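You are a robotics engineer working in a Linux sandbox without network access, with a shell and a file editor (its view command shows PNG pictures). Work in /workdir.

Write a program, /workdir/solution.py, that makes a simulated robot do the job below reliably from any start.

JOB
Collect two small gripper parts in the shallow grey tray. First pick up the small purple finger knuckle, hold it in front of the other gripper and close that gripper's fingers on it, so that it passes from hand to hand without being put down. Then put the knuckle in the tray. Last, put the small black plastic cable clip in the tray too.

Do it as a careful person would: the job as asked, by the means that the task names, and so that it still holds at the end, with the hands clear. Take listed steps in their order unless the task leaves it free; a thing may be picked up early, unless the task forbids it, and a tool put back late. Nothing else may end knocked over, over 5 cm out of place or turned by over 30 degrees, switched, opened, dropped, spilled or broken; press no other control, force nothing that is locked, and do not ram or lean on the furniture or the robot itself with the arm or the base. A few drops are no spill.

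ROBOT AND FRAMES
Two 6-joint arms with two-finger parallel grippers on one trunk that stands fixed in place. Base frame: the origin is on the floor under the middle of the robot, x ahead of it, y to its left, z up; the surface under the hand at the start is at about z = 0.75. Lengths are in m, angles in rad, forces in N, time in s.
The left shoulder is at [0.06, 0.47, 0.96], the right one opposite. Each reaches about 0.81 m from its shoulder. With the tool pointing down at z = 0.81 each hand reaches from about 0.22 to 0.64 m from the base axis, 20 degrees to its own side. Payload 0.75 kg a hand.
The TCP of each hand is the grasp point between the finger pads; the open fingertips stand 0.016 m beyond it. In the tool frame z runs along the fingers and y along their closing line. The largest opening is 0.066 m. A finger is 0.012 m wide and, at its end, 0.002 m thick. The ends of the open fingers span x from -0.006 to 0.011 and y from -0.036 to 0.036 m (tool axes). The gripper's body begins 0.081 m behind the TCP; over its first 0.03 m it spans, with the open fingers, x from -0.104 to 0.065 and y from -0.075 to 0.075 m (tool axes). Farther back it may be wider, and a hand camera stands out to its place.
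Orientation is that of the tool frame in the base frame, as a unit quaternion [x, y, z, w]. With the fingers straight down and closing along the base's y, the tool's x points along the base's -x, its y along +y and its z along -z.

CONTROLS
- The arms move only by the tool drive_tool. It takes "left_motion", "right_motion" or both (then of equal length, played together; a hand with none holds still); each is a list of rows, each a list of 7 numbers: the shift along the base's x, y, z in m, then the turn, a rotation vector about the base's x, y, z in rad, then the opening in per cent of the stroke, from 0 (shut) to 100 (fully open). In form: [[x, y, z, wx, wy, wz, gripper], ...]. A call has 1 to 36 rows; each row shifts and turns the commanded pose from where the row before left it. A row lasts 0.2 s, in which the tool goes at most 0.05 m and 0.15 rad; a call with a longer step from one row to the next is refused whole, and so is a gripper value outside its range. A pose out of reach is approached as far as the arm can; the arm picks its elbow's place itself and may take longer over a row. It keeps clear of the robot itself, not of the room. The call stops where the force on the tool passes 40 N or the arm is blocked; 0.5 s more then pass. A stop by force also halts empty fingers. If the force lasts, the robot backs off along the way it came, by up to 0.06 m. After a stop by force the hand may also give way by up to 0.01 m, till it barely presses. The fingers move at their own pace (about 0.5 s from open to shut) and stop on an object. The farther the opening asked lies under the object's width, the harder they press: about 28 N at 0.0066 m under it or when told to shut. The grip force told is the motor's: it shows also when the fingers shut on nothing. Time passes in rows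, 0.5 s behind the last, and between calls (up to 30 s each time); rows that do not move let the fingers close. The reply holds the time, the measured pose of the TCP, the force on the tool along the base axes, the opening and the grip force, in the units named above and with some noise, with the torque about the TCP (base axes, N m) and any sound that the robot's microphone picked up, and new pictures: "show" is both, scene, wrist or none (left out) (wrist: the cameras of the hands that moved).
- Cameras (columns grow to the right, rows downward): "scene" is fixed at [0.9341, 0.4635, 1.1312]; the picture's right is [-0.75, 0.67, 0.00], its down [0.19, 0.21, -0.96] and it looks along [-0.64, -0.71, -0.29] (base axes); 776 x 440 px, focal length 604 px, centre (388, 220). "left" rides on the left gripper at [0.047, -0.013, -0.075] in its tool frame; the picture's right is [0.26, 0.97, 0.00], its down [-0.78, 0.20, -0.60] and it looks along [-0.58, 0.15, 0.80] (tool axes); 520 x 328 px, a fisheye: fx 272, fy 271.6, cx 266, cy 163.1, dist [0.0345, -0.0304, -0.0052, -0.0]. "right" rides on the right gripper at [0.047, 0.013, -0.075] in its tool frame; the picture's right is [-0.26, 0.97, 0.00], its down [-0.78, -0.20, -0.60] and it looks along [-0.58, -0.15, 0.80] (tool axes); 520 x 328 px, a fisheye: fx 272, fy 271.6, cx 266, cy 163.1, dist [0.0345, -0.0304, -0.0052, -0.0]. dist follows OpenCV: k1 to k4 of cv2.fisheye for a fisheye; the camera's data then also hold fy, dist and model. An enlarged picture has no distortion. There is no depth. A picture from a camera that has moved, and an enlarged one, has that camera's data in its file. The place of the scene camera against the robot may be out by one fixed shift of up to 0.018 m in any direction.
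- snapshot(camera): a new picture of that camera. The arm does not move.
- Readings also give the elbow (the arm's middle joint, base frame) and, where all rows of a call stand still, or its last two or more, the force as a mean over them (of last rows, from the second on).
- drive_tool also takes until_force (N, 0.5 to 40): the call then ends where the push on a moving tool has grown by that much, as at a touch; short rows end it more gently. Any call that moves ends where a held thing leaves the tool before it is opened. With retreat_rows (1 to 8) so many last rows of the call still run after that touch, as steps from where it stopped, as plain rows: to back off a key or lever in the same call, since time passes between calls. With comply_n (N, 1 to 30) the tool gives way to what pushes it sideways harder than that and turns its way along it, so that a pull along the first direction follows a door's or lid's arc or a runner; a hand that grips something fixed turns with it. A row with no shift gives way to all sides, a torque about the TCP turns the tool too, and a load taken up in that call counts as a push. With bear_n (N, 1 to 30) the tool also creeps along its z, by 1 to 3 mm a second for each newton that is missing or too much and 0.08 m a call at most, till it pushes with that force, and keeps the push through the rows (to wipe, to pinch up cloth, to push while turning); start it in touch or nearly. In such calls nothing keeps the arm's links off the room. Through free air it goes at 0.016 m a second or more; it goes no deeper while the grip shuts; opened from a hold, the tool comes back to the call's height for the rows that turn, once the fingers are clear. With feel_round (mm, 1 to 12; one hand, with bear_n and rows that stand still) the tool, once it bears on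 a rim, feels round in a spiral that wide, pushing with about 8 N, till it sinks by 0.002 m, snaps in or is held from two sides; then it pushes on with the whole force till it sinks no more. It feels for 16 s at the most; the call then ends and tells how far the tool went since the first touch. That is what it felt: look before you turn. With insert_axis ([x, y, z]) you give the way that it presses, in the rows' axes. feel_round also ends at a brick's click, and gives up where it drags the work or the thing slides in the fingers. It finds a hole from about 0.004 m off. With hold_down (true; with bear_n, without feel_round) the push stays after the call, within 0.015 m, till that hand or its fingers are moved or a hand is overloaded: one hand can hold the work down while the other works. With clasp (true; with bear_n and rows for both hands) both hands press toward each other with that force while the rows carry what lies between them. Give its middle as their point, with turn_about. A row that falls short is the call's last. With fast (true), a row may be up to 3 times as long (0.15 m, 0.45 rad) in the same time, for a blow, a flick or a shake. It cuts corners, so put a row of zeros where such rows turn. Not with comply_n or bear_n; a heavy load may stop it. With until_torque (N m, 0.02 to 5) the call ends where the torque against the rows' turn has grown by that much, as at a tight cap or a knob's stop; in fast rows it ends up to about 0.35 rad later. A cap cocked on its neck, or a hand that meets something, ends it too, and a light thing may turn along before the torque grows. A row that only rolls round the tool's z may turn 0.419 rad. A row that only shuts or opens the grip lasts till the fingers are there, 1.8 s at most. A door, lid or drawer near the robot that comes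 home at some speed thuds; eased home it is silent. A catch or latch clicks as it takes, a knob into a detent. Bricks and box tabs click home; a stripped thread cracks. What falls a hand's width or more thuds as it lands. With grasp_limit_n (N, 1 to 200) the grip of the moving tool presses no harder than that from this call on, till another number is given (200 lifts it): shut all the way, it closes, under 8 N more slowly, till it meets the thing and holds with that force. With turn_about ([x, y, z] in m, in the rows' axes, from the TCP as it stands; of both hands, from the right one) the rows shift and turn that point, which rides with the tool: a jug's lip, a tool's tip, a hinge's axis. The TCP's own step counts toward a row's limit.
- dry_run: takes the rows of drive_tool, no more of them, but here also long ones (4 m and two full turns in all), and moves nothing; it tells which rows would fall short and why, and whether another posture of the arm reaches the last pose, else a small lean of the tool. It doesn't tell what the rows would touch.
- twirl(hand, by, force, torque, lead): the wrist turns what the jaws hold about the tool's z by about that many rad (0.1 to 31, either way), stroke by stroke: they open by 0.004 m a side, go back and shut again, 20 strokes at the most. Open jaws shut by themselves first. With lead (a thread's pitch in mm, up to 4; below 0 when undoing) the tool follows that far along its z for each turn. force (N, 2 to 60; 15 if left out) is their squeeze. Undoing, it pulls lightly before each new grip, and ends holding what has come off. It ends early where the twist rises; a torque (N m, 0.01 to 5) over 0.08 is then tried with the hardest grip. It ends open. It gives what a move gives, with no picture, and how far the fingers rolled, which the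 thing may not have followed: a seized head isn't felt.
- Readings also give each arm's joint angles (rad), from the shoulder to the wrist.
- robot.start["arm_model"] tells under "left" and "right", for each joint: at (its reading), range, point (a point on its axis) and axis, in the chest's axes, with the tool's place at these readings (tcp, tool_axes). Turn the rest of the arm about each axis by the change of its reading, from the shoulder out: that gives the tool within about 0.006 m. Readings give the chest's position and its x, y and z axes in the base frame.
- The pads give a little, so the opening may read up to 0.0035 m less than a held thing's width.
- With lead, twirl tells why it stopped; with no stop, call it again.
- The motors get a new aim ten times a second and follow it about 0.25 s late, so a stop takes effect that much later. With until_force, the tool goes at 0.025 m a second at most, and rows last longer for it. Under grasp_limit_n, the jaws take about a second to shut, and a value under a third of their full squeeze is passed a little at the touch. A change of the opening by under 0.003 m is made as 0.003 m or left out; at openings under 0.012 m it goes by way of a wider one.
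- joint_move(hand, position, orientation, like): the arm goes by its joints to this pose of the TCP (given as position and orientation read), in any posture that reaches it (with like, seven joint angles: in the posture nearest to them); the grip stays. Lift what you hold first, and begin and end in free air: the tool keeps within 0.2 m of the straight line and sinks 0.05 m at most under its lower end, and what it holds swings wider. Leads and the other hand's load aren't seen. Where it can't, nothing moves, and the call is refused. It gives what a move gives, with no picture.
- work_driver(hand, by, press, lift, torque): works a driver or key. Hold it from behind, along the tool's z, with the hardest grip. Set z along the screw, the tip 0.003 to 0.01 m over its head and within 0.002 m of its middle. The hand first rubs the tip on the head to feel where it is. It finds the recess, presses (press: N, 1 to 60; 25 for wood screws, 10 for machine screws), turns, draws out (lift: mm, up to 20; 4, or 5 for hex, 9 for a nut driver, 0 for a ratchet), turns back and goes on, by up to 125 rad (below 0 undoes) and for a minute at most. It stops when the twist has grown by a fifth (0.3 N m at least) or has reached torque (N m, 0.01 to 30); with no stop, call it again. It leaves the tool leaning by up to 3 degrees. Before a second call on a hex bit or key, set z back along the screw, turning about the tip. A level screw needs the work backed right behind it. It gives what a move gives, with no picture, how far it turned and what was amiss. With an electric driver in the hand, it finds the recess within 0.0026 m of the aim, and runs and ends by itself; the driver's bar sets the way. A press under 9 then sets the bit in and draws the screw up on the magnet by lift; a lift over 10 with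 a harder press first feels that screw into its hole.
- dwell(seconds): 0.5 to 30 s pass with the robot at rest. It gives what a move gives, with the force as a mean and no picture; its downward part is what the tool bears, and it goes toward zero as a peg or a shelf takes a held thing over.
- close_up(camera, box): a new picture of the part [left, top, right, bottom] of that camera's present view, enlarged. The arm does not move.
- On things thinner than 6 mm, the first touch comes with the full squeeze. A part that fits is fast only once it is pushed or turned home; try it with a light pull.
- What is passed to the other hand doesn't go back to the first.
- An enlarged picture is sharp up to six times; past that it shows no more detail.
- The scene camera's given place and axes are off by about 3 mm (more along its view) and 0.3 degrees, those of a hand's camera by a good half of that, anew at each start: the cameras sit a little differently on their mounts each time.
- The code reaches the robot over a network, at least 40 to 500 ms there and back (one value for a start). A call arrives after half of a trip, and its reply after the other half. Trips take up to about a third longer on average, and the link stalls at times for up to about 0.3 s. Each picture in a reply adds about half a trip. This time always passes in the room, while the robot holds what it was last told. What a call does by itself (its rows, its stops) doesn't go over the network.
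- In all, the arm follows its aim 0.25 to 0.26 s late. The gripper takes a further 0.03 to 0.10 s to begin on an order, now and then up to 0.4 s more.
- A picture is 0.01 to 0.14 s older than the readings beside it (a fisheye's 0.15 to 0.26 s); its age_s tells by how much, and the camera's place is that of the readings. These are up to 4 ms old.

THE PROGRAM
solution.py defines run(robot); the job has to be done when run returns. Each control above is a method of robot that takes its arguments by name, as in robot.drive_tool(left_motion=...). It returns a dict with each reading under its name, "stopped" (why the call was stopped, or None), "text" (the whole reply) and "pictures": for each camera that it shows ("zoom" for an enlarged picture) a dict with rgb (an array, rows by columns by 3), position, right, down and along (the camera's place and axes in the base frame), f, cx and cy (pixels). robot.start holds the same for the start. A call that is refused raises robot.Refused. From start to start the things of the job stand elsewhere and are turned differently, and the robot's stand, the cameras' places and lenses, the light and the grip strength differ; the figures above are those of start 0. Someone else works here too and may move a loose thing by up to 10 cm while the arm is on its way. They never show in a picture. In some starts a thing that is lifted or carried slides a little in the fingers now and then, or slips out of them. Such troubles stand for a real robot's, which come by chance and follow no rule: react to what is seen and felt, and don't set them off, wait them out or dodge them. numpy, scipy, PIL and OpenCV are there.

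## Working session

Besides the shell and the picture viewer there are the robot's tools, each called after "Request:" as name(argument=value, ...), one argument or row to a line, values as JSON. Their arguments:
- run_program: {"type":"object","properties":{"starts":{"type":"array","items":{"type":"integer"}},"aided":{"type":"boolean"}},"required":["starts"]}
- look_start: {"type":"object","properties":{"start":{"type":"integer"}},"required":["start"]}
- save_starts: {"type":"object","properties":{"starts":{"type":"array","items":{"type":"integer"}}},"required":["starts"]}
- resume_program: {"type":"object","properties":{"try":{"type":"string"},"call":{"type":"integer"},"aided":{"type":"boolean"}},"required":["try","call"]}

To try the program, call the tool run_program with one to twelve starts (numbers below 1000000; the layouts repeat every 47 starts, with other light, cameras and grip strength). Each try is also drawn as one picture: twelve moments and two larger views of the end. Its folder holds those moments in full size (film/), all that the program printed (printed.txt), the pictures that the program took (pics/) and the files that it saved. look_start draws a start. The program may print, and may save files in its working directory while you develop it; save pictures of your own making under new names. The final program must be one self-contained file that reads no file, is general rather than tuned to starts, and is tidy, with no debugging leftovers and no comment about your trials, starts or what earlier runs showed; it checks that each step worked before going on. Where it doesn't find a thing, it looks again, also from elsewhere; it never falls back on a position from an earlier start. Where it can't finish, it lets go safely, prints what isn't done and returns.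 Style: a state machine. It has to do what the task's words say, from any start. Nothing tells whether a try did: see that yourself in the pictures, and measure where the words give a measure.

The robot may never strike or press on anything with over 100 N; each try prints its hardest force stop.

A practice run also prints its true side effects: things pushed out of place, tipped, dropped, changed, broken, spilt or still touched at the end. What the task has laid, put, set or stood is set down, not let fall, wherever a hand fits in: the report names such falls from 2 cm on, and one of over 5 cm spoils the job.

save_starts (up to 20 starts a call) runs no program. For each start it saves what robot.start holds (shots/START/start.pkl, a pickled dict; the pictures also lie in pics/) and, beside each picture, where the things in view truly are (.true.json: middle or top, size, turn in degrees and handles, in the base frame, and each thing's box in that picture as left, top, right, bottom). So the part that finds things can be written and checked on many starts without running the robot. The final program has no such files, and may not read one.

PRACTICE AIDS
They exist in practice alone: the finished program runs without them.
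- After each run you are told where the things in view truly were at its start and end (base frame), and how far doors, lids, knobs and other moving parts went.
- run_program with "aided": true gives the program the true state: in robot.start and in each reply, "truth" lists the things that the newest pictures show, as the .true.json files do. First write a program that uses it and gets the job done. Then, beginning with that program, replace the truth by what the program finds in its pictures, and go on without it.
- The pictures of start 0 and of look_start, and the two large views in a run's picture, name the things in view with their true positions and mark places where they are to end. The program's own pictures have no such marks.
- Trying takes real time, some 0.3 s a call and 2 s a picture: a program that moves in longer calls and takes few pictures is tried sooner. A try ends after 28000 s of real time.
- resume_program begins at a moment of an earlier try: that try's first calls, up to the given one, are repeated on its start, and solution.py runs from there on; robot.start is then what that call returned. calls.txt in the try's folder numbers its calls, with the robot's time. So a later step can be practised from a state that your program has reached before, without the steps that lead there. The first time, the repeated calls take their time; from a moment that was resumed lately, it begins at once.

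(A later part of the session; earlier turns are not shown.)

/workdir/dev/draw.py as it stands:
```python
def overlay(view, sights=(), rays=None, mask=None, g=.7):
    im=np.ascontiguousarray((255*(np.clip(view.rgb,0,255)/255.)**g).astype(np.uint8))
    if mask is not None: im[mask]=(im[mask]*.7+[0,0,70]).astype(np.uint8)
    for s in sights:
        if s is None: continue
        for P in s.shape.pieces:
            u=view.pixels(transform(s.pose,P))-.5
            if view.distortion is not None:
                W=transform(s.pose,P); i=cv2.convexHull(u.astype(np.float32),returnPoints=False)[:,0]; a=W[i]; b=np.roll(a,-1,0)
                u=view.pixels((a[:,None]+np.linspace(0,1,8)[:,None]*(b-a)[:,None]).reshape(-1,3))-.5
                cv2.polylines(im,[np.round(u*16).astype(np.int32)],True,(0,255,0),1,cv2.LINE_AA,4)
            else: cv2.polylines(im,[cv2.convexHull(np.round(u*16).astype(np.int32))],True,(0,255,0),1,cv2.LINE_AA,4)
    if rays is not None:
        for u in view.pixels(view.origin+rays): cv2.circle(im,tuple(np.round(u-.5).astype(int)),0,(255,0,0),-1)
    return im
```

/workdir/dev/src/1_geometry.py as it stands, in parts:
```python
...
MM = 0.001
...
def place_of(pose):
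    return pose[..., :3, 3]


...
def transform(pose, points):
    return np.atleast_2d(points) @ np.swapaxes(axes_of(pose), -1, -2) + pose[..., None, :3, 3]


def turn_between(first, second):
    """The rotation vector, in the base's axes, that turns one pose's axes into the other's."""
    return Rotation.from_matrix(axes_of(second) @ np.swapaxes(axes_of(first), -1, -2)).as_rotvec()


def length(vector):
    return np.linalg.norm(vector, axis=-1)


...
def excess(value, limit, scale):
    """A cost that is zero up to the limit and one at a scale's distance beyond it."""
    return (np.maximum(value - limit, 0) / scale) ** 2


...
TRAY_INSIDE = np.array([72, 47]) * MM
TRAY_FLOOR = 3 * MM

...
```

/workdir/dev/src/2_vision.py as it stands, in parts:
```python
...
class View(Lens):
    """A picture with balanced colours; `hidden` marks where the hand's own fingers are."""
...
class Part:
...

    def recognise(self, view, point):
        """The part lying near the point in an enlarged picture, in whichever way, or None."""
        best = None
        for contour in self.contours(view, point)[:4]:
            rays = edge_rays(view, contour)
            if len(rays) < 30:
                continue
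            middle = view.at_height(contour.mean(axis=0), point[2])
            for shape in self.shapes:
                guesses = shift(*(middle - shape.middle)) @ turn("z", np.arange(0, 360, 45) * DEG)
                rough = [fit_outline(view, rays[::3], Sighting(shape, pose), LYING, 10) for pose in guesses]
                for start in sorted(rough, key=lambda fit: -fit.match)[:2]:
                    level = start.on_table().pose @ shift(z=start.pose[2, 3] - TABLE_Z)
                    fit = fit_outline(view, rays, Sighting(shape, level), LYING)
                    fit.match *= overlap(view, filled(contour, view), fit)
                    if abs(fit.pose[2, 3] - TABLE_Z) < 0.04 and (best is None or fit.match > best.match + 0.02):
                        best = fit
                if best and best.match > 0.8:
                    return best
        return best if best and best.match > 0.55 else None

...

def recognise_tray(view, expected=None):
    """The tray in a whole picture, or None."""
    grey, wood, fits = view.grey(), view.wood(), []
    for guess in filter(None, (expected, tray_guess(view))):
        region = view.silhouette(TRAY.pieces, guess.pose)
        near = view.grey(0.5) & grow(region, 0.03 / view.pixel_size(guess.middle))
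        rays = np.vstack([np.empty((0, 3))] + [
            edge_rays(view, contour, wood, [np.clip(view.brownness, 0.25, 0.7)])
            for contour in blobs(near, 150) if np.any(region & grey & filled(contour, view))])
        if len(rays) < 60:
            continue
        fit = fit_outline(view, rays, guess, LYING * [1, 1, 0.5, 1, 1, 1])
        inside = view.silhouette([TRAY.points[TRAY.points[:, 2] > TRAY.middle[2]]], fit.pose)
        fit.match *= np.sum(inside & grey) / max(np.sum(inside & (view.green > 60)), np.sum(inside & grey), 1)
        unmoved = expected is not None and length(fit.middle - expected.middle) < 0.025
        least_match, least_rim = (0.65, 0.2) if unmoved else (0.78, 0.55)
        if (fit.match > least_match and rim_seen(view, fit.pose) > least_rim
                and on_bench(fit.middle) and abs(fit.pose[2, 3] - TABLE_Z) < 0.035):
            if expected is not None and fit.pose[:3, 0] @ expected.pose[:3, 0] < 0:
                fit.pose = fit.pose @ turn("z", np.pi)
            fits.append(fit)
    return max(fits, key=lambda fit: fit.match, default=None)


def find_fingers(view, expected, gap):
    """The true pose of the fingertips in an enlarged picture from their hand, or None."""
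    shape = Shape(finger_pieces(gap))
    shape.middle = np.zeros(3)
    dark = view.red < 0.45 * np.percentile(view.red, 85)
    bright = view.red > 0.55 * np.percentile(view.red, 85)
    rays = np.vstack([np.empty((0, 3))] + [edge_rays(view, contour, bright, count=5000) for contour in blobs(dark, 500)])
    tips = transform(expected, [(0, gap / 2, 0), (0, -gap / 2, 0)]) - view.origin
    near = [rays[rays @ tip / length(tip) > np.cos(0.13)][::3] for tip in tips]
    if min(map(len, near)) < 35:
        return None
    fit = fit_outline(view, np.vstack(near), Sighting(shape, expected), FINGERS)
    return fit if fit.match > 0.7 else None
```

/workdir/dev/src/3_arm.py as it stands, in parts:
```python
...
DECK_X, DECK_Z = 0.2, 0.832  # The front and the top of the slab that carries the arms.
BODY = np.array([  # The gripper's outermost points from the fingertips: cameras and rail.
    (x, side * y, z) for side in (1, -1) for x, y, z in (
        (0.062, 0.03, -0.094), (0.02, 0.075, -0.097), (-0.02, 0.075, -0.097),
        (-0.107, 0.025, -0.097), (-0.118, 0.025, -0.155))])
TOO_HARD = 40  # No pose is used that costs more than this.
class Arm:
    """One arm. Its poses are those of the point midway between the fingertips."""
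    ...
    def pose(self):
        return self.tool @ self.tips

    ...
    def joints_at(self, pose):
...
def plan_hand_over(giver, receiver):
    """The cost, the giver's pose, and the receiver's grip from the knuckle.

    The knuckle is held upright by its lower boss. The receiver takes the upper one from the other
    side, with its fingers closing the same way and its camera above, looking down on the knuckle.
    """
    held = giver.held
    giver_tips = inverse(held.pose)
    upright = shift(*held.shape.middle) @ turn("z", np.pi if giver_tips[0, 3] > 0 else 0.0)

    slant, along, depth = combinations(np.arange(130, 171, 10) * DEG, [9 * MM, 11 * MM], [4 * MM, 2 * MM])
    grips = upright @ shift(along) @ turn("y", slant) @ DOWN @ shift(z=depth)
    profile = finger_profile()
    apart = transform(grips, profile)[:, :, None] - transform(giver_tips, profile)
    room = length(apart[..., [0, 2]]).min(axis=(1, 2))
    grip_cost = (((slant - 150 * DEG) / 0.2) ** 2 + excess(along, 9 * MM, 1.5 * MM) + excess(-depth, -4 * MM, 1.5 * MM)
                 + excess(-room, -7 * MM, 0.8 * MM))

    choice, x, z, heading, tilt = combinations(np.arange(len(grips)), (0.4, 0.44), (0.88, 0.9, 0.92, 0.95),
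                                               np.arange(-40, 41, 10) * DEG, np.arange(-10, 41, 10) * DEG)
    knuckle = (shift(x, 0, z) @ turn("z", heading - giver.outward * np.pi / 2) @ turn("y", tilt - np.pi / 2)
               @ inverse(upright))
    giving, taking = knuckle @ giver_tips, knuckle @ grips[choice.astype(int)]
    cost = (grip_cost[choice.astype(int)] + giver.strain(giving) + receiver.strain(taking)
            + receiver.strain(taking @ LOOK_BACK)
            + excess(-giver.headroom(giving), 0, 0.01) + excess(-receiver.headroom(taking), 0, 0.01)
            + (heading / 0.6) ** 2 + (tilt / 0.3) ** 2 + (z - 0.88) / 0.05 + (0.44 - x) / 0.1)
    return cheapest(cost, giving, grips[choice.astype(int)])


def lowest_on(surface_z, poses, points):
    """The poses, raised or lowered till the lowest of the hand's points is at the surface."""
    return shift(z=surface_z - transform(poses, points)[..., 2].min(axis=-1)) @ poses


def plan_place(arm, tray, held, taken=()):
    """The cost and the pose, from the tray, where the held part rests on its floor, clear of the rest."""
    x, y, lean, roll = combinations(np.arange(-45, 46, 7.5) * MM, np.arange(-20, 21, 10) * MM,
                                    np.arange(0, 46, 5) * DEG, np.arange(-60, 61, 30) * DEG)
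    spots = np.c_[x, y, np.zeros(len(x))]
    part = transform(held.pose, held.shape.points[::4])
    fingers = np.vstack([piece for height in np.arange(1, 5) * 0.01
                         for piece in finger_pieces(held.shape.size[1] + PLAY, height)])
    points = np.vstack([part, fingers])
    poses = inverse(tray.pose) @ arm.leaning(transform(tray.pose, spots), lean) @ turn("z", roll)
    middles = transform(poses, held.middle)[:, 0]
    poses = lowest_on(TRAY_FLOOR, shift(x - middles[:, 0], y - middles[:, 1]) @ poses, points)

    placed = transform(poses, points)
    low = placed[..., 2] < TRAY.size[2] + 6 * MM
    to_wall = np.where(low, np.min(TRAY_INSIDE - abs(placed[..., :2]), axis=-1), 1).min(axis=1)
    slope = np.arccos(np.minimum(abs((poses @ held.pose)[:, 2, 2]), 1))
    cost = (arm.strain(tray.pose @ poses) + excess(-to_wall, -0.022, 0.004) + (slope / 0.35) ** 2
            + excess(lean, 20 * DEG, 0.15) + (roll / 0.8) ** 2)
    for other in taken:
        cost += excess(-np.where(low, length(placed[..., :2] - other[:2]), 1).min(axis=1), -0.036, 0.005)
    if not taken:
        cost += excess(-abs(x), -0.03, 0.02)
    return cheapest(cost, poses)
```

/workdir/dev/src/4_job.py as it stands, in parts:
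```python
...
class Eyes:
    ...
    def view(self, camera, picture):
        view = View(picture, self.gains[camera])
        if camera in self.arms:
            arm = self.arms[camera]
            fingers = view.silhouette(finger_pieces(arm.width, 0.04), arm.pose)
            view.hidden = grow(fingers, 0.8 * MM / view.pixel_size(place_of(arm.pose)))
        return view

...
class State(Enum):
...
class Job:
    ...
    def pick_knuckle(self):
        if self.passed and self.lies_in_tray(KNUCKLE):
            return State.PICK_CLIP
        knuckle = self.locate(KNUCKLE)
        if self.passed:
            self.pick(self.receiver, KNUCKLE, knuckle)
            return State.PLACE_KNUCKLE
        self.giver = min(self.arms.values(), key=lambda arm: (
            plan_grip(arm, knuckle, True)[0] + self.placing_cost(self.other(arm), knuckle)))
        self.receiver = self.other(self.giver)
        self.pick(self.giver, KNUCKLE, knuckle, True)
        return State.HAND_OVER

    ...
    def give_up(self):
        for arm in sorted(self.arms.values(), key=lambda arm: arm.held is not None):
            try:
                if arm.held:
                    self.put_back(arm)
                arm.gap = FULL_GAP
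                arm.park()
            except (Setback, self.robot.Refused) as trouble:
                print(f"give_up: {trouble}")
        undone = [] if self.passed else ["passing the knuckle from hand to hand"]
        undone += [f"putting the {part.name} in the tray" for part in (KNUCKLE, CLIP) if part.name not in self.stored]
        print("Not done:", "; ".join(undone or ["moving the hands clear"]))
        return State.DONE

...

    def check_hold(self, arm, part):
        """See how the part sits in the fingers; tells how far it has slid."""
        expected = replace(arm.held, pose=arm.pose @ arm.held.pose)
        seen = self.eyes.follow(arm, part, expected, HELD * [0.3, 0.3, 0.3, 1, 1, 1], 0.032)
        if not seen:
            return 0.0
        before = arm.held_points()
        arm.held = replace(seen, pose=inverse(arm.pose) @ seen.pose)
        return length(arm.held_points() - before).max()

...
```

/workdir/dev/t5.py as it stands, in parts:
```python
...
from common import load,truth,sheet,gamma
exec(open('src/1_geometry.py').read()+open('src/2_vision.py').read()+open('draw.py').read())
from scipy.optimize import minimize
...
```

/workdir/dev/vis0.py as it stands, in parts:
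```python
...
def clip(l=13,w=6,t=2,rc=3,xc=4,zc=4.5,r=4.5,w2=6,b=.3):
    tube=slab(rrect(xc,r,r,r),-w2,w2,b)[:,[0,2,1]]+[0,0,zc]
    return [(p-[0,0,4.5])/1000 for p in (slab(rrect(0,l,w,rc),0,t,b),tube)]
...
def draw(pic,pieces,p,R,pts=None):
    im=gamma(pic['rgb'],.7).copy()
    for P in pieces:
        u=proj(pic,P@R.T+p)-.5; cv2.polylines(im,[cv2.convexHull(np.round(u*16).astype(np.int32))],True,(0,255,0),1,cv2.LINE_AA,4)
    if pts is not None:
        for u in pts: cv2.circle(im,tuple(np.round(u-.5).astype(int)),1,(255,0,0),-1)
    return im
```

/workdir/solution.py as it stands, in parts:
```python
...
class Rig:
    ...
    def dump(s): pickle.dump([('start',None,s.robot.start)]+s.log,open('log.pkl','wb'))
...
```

```bash
cd /workdir/dev; python - <<'E'
p='src/3_arm.py'; s=open(p).read()
s=s.replace('''BODY = np.array([  # The gripper's outermost points from the fingertips: cameras and rail.
    (x, side * y, z) for side in (1, -1) for x, y, z in (
        (0.062, 0.03, -0.094), (0.02, 0.075, -0.097), (-0.02, 0.075, -0.097),
        (-0.107, 0.025, -0.097), (-0.118, 0.025, -0.155))])''','''BODY = np.array([  # The hand's outermost points, from the fingertips: cameras, rail and wrist.
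    (x, side * y, z) for side in (1, -1) for x, y, z in (
        (0.062, 0.03, -0.094), (-0.107, 0.025, -0.097), (-0.118, 0.025, -0.155),
        (0.02, 0.075, -0.097), (-0.02, 0.075, -0.097), (0.04, 0.04, -0.25), (-0.04, 0.04, -0.25))])''')
s=s.replace("(0.88, 0.9, 0.92, 0.95),","(0.88, 0.91, 0.94, 0.98),")
s=s.replace('''        cost += excess(-abs(x), -0.03, 0.02)
''','''        reach = length(transform(tray.pose, spots) - arm.shoulder)
        cost += excess(-abs(x), -0.03, 0.02) + (reach.max() - reach) / 0.02  # Leave the near end for the next.
''')
s=s.replace("min(axis=1), -0.036, 0.005)","min(axis=1), -0.034, 0.005)")
open(p,'w').write(s)
E
python t7.py | awk 'NR==10||NR==13||NR==23||NR==38||NR==12||NR==20||NR==1||NR==27||NR==40||NR==43'
cat > tail.py <<'E'


# ================================================================== development logging
import pickle, time as _time, traceback
@@DRAW@@
_LOG=open('log.txt','w'); _IMS=[]; _REC=[]; _JOB=[None]
np.set_printoptions(precision=1,suppress=True,linewidth=200)
def _log(*a):
    t=_JOB[0].arms['left'].readings['time_s'] if _JOB[0] else 0
    print('%5.1f'%t,*a,file=_LOG,flush=True)
def _show(view,s,label,mask=None):
    im=overlay(view,[s],mask=mask); k=260/im.shape[0]; im=cv2.resize(im,None,fx=k,fy=k,interpolation=cv2.INTER_AREA)
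    if im.shape[1]>260 and view.focal[0]>1000: o=(im.shape[1]-260)//2; im=im[:,o:o+260]
    im=np.ascontiguousarray(im); cv2.putText(im,'%d %s %s'%(len(_IMS),label,'%.2f'%s.match if s else 'NONE'),(3,13),0,.42,(0,255,255),1); _IMS.append(im)
def _desc(s):
    if not s: return 'NONE'
    return 'm%.2f %s tilt %.0f yaw %.0f sh%.0f'%(s.match,s.middle*1000,np.degrees(np.arccos(np.clip(s.pose[2,2],-1,1))),np.degrees(np.arctan2(s.pose[1,0],s.pose[0,0])),s.shape.size[1]*1000)
def _wrap_vis(owner,name,vi):
    f=getattr(owner,name) if owner else globals()[name]
    def g(*a,**k):
        t0=_time.process_time(); s=f(*a,**k); view=a[vi]
        _log('  see',len(_IMS),name,a[0].name if owner else '',_desc(s),'(%.1fs)'%(_time.process_time()-t0)); _show(view,s,name[:9])
        _REC.append((name,a[0].name if owner else None,view.src,view.gain,np.packbits(view.hidden),[(x.pose,[round(v,4) for v in x.shape.size]) if isinstance(x,Sighting) else x for x in a[vi+1:]],s and s.pose))
        return s
    if owner: setattr(owner,name,g)
    else: globals()[name]=g
_vi=View.__init__
def _vinit(self,picture,gain): _vi(self,picture,gain); self.src=picture; self.gain=gain
View.__init__=_vinit
_wrap_vis(Part,'recognise',1); _wrap_vis(Part,'follow',1); _wrap_vis(None,'recognise_tray',0); _wrap_vis(None,'find_fingers',0)
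def _wrap_arm(name):
    f=getattr(Arm,name)
    def g(self,goal,*a,**k):
        n=self.calls=0
        try: f(self,goal,*a,**k)
        finally:
            if name=='grip': _log(' ',self.side,'grip %.0f -> %.1f'%(goal*1000,self.width*1000))
            else: _log(' ',self.side,name,place_of(goal)*1000,'tilt %.0f'%np.degrees(np.arccos(-goal[2,2])),'err',(place_of(self.pose)-place_of(goal))*1000,'%.1fdeg'%np.degrees(length(turn_between(goal,self.pose))),'n',self.calls,'F',np.array(self.readings[self.side+'_ft_force']))
    setattr(Arm,name,g)
for _n in('move','travel','grip'): _wrap_arm(_n)
_play=Arm.play
def _p(self,steps):
    self.calls=getattr(self,'calls',0)+1
    try: _play(self,steps)
    except Setback:
        _log('  STOP',self.readings['stopped'],'|',self.readings['text'][:300].replace('\n',' ')); raise
    finally:
        for l in self.readings['text'].split('\n'):
            if 'sound' in l or 'heard' in l: _log('  SOUND',l)
Arm.play=_p
def _wrap_state(name):
    f=getattr(Job,name)
    def g(self,*a,**k):
        _log('STATE' if not a else ' DO',name,*[getattr(x,'side',getattr(x,'name','')) for x in a])
        try: r=f(self,*a,**k)
        except Exception as e: _log('!!',name,e); raise
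        if name in('check_hold','take') and a[0].held: _log('   held',a[0].held.middle*1000,'x',a[0].held.pose[:3,0]*100,r)
        if name=='lies_in_tray': _log('   ',r,{k:v*1000 for k,v in self.stored.items()})
        if name=='survey': _log('   tips',[place_of(a.tips)*1000 for a in self.arms.values()])
        return r
    setattr(Job,name,g)
for _n in [s.value for s in State if s is not State.DONE]+['check_hold','take','lies_in_tray','put_back']: _wrap_state(_n)
def run(robot):
    job=_JOB[0]=Job(robot)
    try: job.run()
    except Exception: traceback.print_exc(); print(traceback.format_exc()[-600:])
    finally:
        rows=[[]]
        for im in _IMS:
            if sum(i.shape[1] for i in rows[-1])+im.shape[1]>1820: rows.append([])
            rows[-1].append(im)
        rows=[np.hstack(r+[np.zeros((260,1820-sum(i.shape[1] for i in r),3),np.uint8)]) for r in rows if r]
        for i in range(0,len(rows),5): cv2.imwrite('sheet%d.jpg'%(i//5),np.vstack(rows[i:i+5])[...,::-1])
        pickle.dump(_REC,open('rec.pkl','wb'))
E
cat > build.py <<'E'
import glob,sys
core=''.join(open(f).read() for f in sorted(glob.glob('/workdir/dev/src/*.py')))
if 'final' not in sys.argv: core+=open('/workdir/dev/tail.py').read().replace('@@DRAW@@',open('/workdir/dev/draw.py').read())
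compile(core,'solution.py','exec'); open('/workdir/solution.py','w').write(core); print(core.count('\n'),'lines')
E
python build.py; df -h /workdir | tail -1
```

```text
0 pick 0.2  0 ho 3.3 [ 0.44 -0.    0.93]  80  70 [-1.84  1.01 -0.84] [1.57 0.88 1.12] pl 3.0 30 clip 0.2  0 pl 2.0 20 53
9 pick 0.0  0 ho 2.3 [ 0.44 -0.    0.87]  80  70 [-1.91  1.04  2.42] [1.69 0.88 0.94] pl 33.7 45 clip 0.2  5 pl 44.6 35 34
11 pick 0.1  0 ho 2.3 [ 0.44 -0.    0.87]  80  70 [-1.91  1.04  2.42] [1.69 0.88 0.94] pl 4.7 25 clip 0.3  0 pl 14.7 40 38
12 pick 4.3 40 ho 4.0 [ 0.44 -0.    0.97] 120  70 [-2.37  1.61  2.58] [1.49 0.88 1.24] pl 1.1 20 clip 0.3  0 pl 0.0  0 53
19 pick 1.4 16 ho 2.2 [ 0.44 -0.    0.9 ]  95  70 [-2.01  1.31  2.49] [1.64 0.88 1.02] pl 7.8 30 clip 0.2  0 pl 17.1 40 56
22 pick 7.5 41 ho 2.9 [0.44 0.   0.97] 118  70 [-2.61  1.53  2.57] [1.49 0.88 1.24] pl 1.2 20 clip 0.4  0 pl 1.2 15 53
26 pick 0.1  0 ho 2.3 [ 0.44 -0.    0.87]  80  70 [-1.91  1.04  2.42] [1.69 0.88 0.94] pl 5.0 25 clip 0.2  0 pl 12.0 40 46
37 pick 1.5 20 ho 1.9 [ 0.44 -0.    0.9 ] 100  70 [-2.24  1.34  2.63] [1.64 0.88 1.02] pl 1.4 20 clip 0.0  0 pl 0.2 10 61
39 pick 0.3  0 ho 3.3 [ 0.44 -0.    0.93]  80  70 [-1.84  1.01 -0.84] [1.57 0.88 1.12] pl 3.7 25 clip 0.3  0 pl 12.7 35 38
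42 pick 3.0 25 ho 2.8 [ 0.44 -0.    0.93] 104  70 [-2.06  1.46  2.61] [1.58 0.88 1.11] pl 4.0 25 clip 0.1  0 pl 12.2 35 57
1229 lines
/dev/vda        252G  1.7G   80G   3% /
```

Request:
run_program(
  starts=[0],
)

```text
start 0: the program ran to its end; ended at 148 s after 86 calls; force stops 0; side effects: none; picture: runs/007_start0/film.png
truly, at the start (base frame, m): small purple finger knuckle middle [0.421, 0.026, 0.756], turned -121.0 degrees; parts tray middle [0.603, -0.077, 0.76], turned 2.0 degrees; black cable clip middle [0.44, -0.09, 0.755], turned 136.0 degrees; large stepper motor shaft middle [0.296, -0.233, 0.809], turned to 0.0 degrees (shut 0.0, open 360.0); large stepper motor middle [0.295, -0.229, 0.775], turned 110.0 degrees; brown prototype board middle [0.35, -0.161, 0.752], turned 59.0 degrees; yellow motor strap middle [0.348, -0.237, 0.752], turned 63.0 degrees; boom signal wire middle [0.535, -0.433, 0.98]; boom servo wire middle [0.547, -0.438, 0.966]; camera head middle [0.643, -0.364, 1.034], turned to 0.0 degrees (shut 0.0, open 40.0); lens focus ring middle [0.672, -0.327, 1.041], turned to 0.0 degrees (shut 0.0, open 120.0); boom video cable middle [0.581, -0.444, 0.98]; boom turntable middle [0.557, -0.449, 0.852], turned to -0.0 degrees (shut 0.0, open 20.0); boom forearm middle [0.517, -0.508, 1.056], turned to 0.0 degrees (shut 0.0, open 25.0); boom upper link middle [0.512, -0.539, 0.987], turned to -0.0 degrees (shut 0.0, open 20.0)
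truly, at the end (base frame, m): small purple finger knuckle middle [0.587, -0.07, 0.76], turned 25.0 degrees; parts tray middle [0.603, -0.079, 0.76], turned 2.0 degrees; black cable clip middle [0.634, -0.064, 0.759], turned -178.0 degrees; large stepper motor shaft middle [0.296, -0.233, 0.809], turned to 0.0 degrees (shut 0.0, open 360.0); large stepper motor middle [0.295, -0.229, 0.775], turned 110.0 degrees; boom signal wire middle [0.535, -0.433, 0.98]; yellow motor strap middle [0.348, -0.237, 0.752], turned 63.0 degrees; boom servo wire middle [0.547, -0.438, 0.966]; boom forearm middle [0.517, -0.508, 1.056], turned to 0.0 degrees (shut 0.0, open 25.0); boom upper link middle [0.512, -0.539, 0.987], turned to -0.0 degrees (shut 0.0, open 20.0); brown prototype board middle [0.35, -0.161, 0.752], turned 59.0 degrees; boom video cable middle [0.581, -0.444, 0.98]; boom turntable middle [0.557, -0.449, 0.852], turned to -0.0 degrees (shut 0.0, open 20.0); camera head middle [0.643, -0.364, 1.034], turned to 0.0 degrees (shut 0.0, open 40.0); lens focus ring middle [0.672, -0.327, 1.041], turned to 0.0 degrees (shut 0.0, open 120.0); black base cable middle [0.548, -0.535, 0.781]
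truly, parts that move: large stepper motor shaft turns from 0 (shut) to 360 (open) degrees: 0 at the start, 0 to 0 on the way, 0 at the end; camera head turns from 0 (shut) to 40 (open) degrees: 0 at the start, 0 to 0 on the way, 0 at the end; lens focus ring turns from 0 (shut) to 120 (open) degrees: 0 at the start, 0 to 0 on the way, 0 at the end; boom turntable turns from 0 (shut) to 20 (open) degrees: -0 at the start, -0 to -0 on the way, -0 at the end; boom forearm turns from 0 (shut) to 25 (open) degrees: 0 at the start, 0 to 0 on the way, 0 at the end; boom upper link turns from 0 (shut) to 20 (open) degrees: -0 at the start, -0 to -0 on the way, -0 at the end; press ram slides from 0 (shut) to 34 (open) mm: 0 at the start, 0 to 0 on the way, 0 at the end; press lever turns from 0 (shut) to 125 (open) degrees: -0 at the start, -0 to -0 on the way, -0 at the end
Done: the knuckle has passed from hand to hand, and it and the clip lie in the tray.
```

```bash
cd /workdir/runs/007_start0; cat log.txt; ls
```

```text
  0.0 STATE survey
  0.0   see 0 find_fingers  NONE (0.0s)
  0.0   see 1 find_fingers  NONE (0.0s)
  0.0   see 2 recognise_tray  m0.91 [592.1 -92.4 750.5] tilt 1 yaw 3 sh100 (0.1s)
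  0.0    tips [array([ 3.1,  0. , 16.2]), array([ 3.1,  0. , 16.2])]
  0.0 STATE pick_knuckle
  0.0   see 3 recognise knuckle m0.95 [412.3  16.5 747.2] tilt 0 yaw 59 sh14 (0.2s)
  4.9   right travel [ 300. -330.  980.] tilt 0 err [-0.6 -0.2  4.6] 0.8deg n 1 F [ 0.6  1.8 -1.1]
  8.6   left travel [407.6   8.8 826.5] tilt 0 err [-1.6  4.3 -0.3] 1.4deg n 1 F [-16.4  22.6  -2. ]
  8.6   see 4 find_fingers  NONE (0.0s)
  8.6   see 5 recognise knuckle m0.94 [417.1  25.6 754.2] tilt 1 yaw -119 sh14 (0.2s)
  8.6  DO take left knuckle   
 15.1   left move [413.1  18.1 779.9] tilt 1 err [-0.7  1.1 -2.8] 0.3deg n 3 F [ 16.2 -20.5  -3.5]
 15.1   see 6 follow knuckle m0.93 [417.9  26.4 753.8] tilt 1 yaw -118 sh14 (0.1s)
 21.4   left move [413.6  18.4 749.5] tilt 1 err [ 0.1 -0.7  1.2] 0.1deg n 3 F [-11.1  13.7   1.5]
 21.4   see 7 follow knuckle m0.90 [418.6  26.4 754.5] tilt 1 yaw -118 sh14 (0.1s)
 23.3   left grip 17 -> 17.4
 24.8   left grip 0 -> 13.0
 24.8    held [-10.   -0.   -3.9] x [100.    0.    0.4] None
 27.2   left move [414.   17.5 790.8] tilt 1 err [ -1.3   2.9 -12.5] 1.0deg n 1 F [ 7.3 -9.  -2.9]
 27.2 STATE hand_over
 27.2  DO check_hold left knuckle
 27.2   see 8 follow knuckle m0.66 [416.8  29.9 782. ] tilt 2 yaw -119 sh14 (0.1s)
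 27.2    held [-10.2   0.9  -3.9] x [100.    1.2  -0.2] 0.001212814134844267
 41.3   left move [438.9  -2.1 869.3] tilt 80 err [ 0.4 -0.4  3.1] 0.6deg n 2 F [ 0.9 -0.1 -1.7]
 41.3   left travel [438.9  -2.1 869.3] tilt 80 err [ 0.4 -0.4  3.1] 0.6deg n 2 F [ 0.9 -0.1 -1.7]
 41.3  DO check_hold left knuckle
 41.3   see 9 follow knuckle m0.50 [439.9  -1.2 884. ] tilt 80 yaw 87 sh14 (0.1s)
 41.3    held [-11.3   0.6  -3.2] x [100.    1.1   0.1] 0.0014085664652838438
 49.6   right move [439.9 -63.1 934.4] tilt 70 err [ 1.   0.9 -3.5] 0.4deg n 1 F [-2.1 -2.6 -2.3]
 49.6   right travel [439.9 -63.1 934.4] tilt 70 err [ 1.   0.9 -3.5] 0.4deg n 1 F [-2.1 -2.6 -2.3]
 49.6   see 10 find_fingers  NONE (0.0s)
 49.6   see 11 follow knuckle m0.75 [436.4   0.9 880. ] tilt 78 yaw 71 sh14 (0.1s)
 49.6  DO take right knuckle   
 54.3   right move [434.7 -25.5 897. ] tilt 72 err [-1.5 -0.  -1.2] 0.4deg n 2 F [ 5.4  2.5 -3. ]
 54.3   see 12 follow knuckle m0.76 [437.   -0.5 880.6] tilt 78 yaw 68 sh14 (0.1s)
 58.7   right move [436.4   1.5 888.1] tilt 72 err [ 0.4 -0.2 -1.3] 0.2deg n 2 F [-1.  -1.3 -3. ]
 58.7   see 13 follow knuckle m0.76 [436.7  -0.9 880.1] tilt 78 yaw 68 sh14 (0.1s)
 60.6   right grip 17 -> 17.0
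 62.1   right grip 0 -> 13.0
 62.1    held [-7.3 -0.1 -0.4] x [-86.6   0.   50. ] None
 63.6   left grip 28 -> 27.9
 66.1   left move [439.8  56.8 882.7] tilt 80 err [ 1.5 -0.4  1. ] 0.4deg n 1 F [-2.4 -0.4 -0.7]
 73.8   left move [300. 330. 980.] tilt 0 err [ 0.1  0.5 -3.1] 0.6deg n 1 F [-0.6  0.9 -4.1]
 73.8   left travel [300. 330. 980.] tilt 0 err [ 0.1  0.5 -3.1] 0.6deg n 1 F [-0.6  0.9 -4.1]
 73.8 STATE place_knuckle
 80.5   right travel [ 569.2 -121.6  805.6] tilt 30 err [-2.  -0.5  2. ] 2.9deg n 1 F [8.7 4.7 0.6]
 80.5   see 14 recognise_tray  m0.68 [608.1 -74.4 755.5] tilt 1 yaw 4 sh100 (0.1s)
 85.2   right move [587.3 -69.3 782.8] tilt 25 err [0.9 1.5 2.4] 0.4deg n 2 F [-19.9 -15.8   1.6]
 85.2   see 15 recognise_tray  m0.93 [604.3 -77.  759. ] tilt 1 yaw 4 sh100 (0.2s)
 87.9   right move [583.5 -71.9 754.3] tilt 25 err [1.  0.6 0.8] 0.5deg n 1 F [-6.7 -4.4  0.9]
 89.9   right grip 27 -> 27.3
 92.4   right move [584.3 -71.1 795.2] tilt 26 err [ -1.8  -1.8 -14.1] 1.4deg n 1 F [18.1 13.2 -3.1]
 96.8   right move [ 536.3 -108.   806.6] tilt 25 err [ 0.4 -1.6  1. ] 0.2deg n 1 F [-8.1 -6.2 -1.2]
 96.8   right travel [ 536.3 -108.   806.6] tilt 25 err [ 0.4 -1.6  1. ] 0.2deg n 1 F [-8.1 -6.2 -1.2]
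 96.8  DO lies_in_tray knuckle
 96.8   see 16 recognise_tray  m0.76 [610.2 -74.1 755.3] tilt 1 yaw 4 sh100 (0.1s)
 96.8   see 17 recognise knuckle m0.92 [587.6 -67.1 756.9] tilt 1 yaw -154 sh14 (0.2s)
 96.8     True {'knuckle': array([-22.1,   8.5,  11.2])}
 96.8 STATE pick_clip
 96.8   see 18 recognise cable clip m0.89 [436.  -95.1 749.9] tilt 1 yaw 137 sh12 (0.1s)
103.2   right travel [420.1 -79.9 826.5] tilt 0 err [ 2.4 -1.1  2.9] 2.5deg n 1 F [-11.9 -14.3  -2.1]
103.2   see 19 find_fingers  NONE (0.0s)
103.2   see 20 recognise cable clip m0.90 [441.5 -92.2 753.6] tilt 1 yaw 138 sh12 (0.1s)
103.2  DO take right cable clip   
107.9   right move [438.9 -89.3 780.3] tilt 1 err [-0.4 -1.4 -1.2] 0.3deg n 2 F [2.9 2.9 0. ]
107.9   see 21 follow cable clip m0.96 [442.3 -92.3 753.5] tilt 1 yaw 138 sh12 (0.0s)
110.6   right move [439.3 -89.6 750.2] tilt 1 err [-0.5  0.4  1.2] 0.2deg n 1 F [-11.4  -9.9   0. ]
110.6   see 22 follow cable clip m0.96 [442.8 -92.2 753.4] tilt 1 yaw 138 sh12 (0.0s)
112.4   right grip 15 -> 14.9
113.9   right grip 0 -> 11.8
113.9    held [-4.9  0.  -1.7] x [100.    0.    0.4] None
116.4   right move [439.2 -88.9 791.7] tilt 1 err [ 0.  -0.6 -8.5] 0.6deg n 1 F [14.6 15.4 -2.5]
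116.4 STATE place_clip
120.6   right travel [571.  -79.7 807.4] tilt 35 err [0.2 0.  3.1] 2.1deg n 1 F [ 0.2 -0.6 -0.8]
120.6   see 23 recognise_tray  m0.87 [609.9 -77.9 758.5] tilt 0 yaw 3 sh100 (0.1s)
123.5   right move [635.9 -65.6 790.1] tilt 35 err [-1.1 -1.2 -1.9] 0.2deg n 1 F [2.4 1.9 0.6]
123.5   see 24 recognise_tray  m0.85 [604.8 -79.6 759.2] tilt 0 yaw 4 sh100 (0.2s)
129.8   right move [630.7 -67.2 758.6] tilt 35 err [-0.7 -0.7  1. ] 0.1deg n 3 F [3.  3.2 1.5]
131.7   right grip 26 -> 25.7
134.2   right move [630.  -68.2 799.5] tilt 35 err [ -1.9  -3.  -17.9] 1.8deg n 1 F [ 6.4  5.1 -4.8]
138.6   right move [570.9 -83.4 805.8] tilt 35 err [-0.9 -0.   0.2] 0.1deg n 1 F [-11.8  -9.4  -1. ]
138.6   right travel [570.9 -83.4 805.8] tilt 35 err [-0.9 -0.   0.2] 0.1deg n 1 F [-11.8  -9.4  -1. ]
138.6  DO lies_in_tray cable clip
138.6   see 25 recognise_tray  m0.85 [609.7 -81.  757.9] tilt 1 yaw 3 sh100 (0.1s)
138.6   see 26 recognise cable clip m0.80 [635.1 -65.5 756.4] tilt 2 yaw -178 sh12 (0.1s)
138.6     True {'knuckle': array([-22.1,   8.5,  11.2]), 'cable clip': array([26.3, 14.1,  8.8])}
138.6 STATE check
138.6  DO lies_in_tray knuckle
138.6   see 27 recognise_tray  m0.85 [609.7 -80.8 757.9] tilt 1 yaw 3 sh100 (0.1s)
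138.6   see 28 recognise knuckle m0.92 [589.7 -72.2 757.8] tilt 1 yaw -154 sh14 (0.2s)
138.6     True {'cable clip': array([26.3, 14.1,  8.8]), 'knuckle': array([-19.4,   9.8,   9.6])}
138.6  DO lies_in_tray cable clip
138.6   see 29 recognise_tray  m0.84 [609.8 -80.8 758. ] tilt 1 yaw 3 sh100 (0.1s)
138.6   see 30 recognise cable clip m0.81 [635.  -65.6 756.5] tilt 2 yaw -178 sh12 (0.1s)
138.6     True {'knuckle': array([-19.4,   9.8,   9.6]), 'cable clip': array([26.2, 13.7,  9. ])}
147.5   right move [ 300. -330.  980.] tilt 0 err [ 0.4 -0.5 -1. ] 0.5deg n 1 F [ 1.3  0.6 -2.6]
147.5   right travel [ 300. -330.  980.] tilt 0 err [ 0.4 -0.5 -1. ] 0.5deg n 1 F [ 1.3  0.6 -2.6]
calls.txt
film
film.png
log.txt
pics
printed.txt
rec.pkl
sheet0.jpg
sheet1.jpg
solution.py
```

View /workdir/runs/007_start0/film.png

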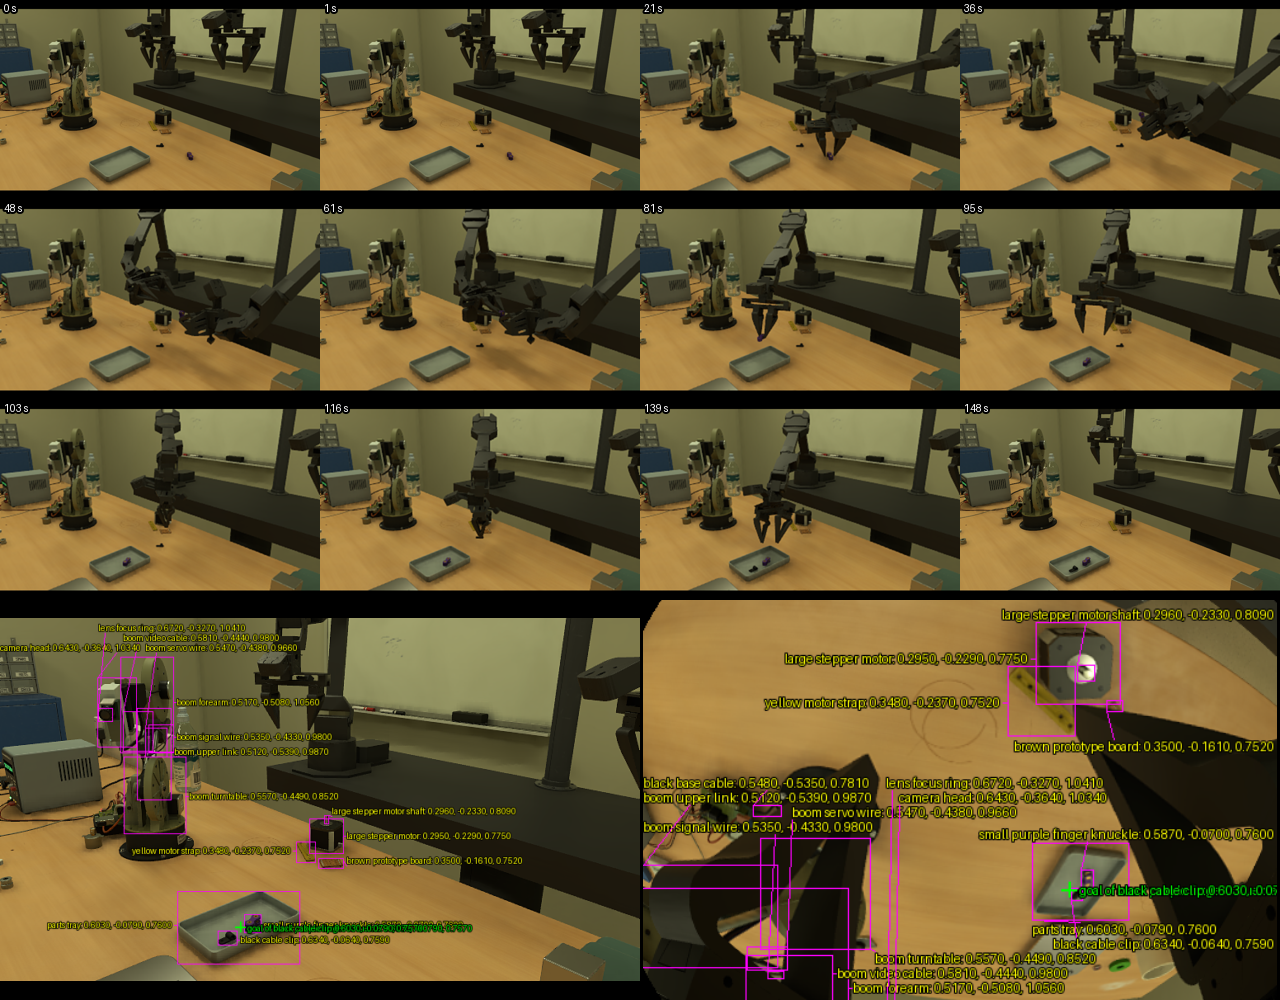

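View /workdir/runs/007_start0/sheet0.jpg

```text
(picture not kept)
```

```bash
cd /workdir/dev; python - <<'E'
p='src/2_vision.py'; s=open(p).read()
s=s.replace('''    shape.middle = np.zeros(3)
''','''    shape.middle = np.zeros(3)
    view.hidden[:] = False
''')
open(p,'w').write(s)
p='src/1_geometry.py'; s=open(p).read()
s=s.replace("TRAY_FLOOR = 3 * MM","TRAY_FLOOR = 4 * MM"); open(p,'w').write(s)
p='src/3_arm.py'; s=open(p).read()
s=s.replace("lowest_on(TRAY_FLOOR,","lowest_on(TRAY_FLOOR + MM,"); open(p,'w').write(s)
s=open('tail.py').read()
s=s.replace("def _wrap_state(","""_JD=[]; _follow=Arm.follow
def _f(self,path,pace):
    try: _follow(self,path,pace)
    finally: _JD.append((self.side,path,pace,self.joints_at(self.pose),place_of(self.pose),self.readings[self.side+'_ft_force'],self.readings['stopped']))
Arm.follow=_f
def _wrap_state(""").replace("        pickle.dump(_REC,open('rec.pkl','wb'))","        pickle.dump(_REC,open('rec.pkl','wb')); pickle.dump(_JD,open('joints.pkl','wb'))")
open('tail.py','w').write(s)
E
python build.py
```

```text
1235 lines
```

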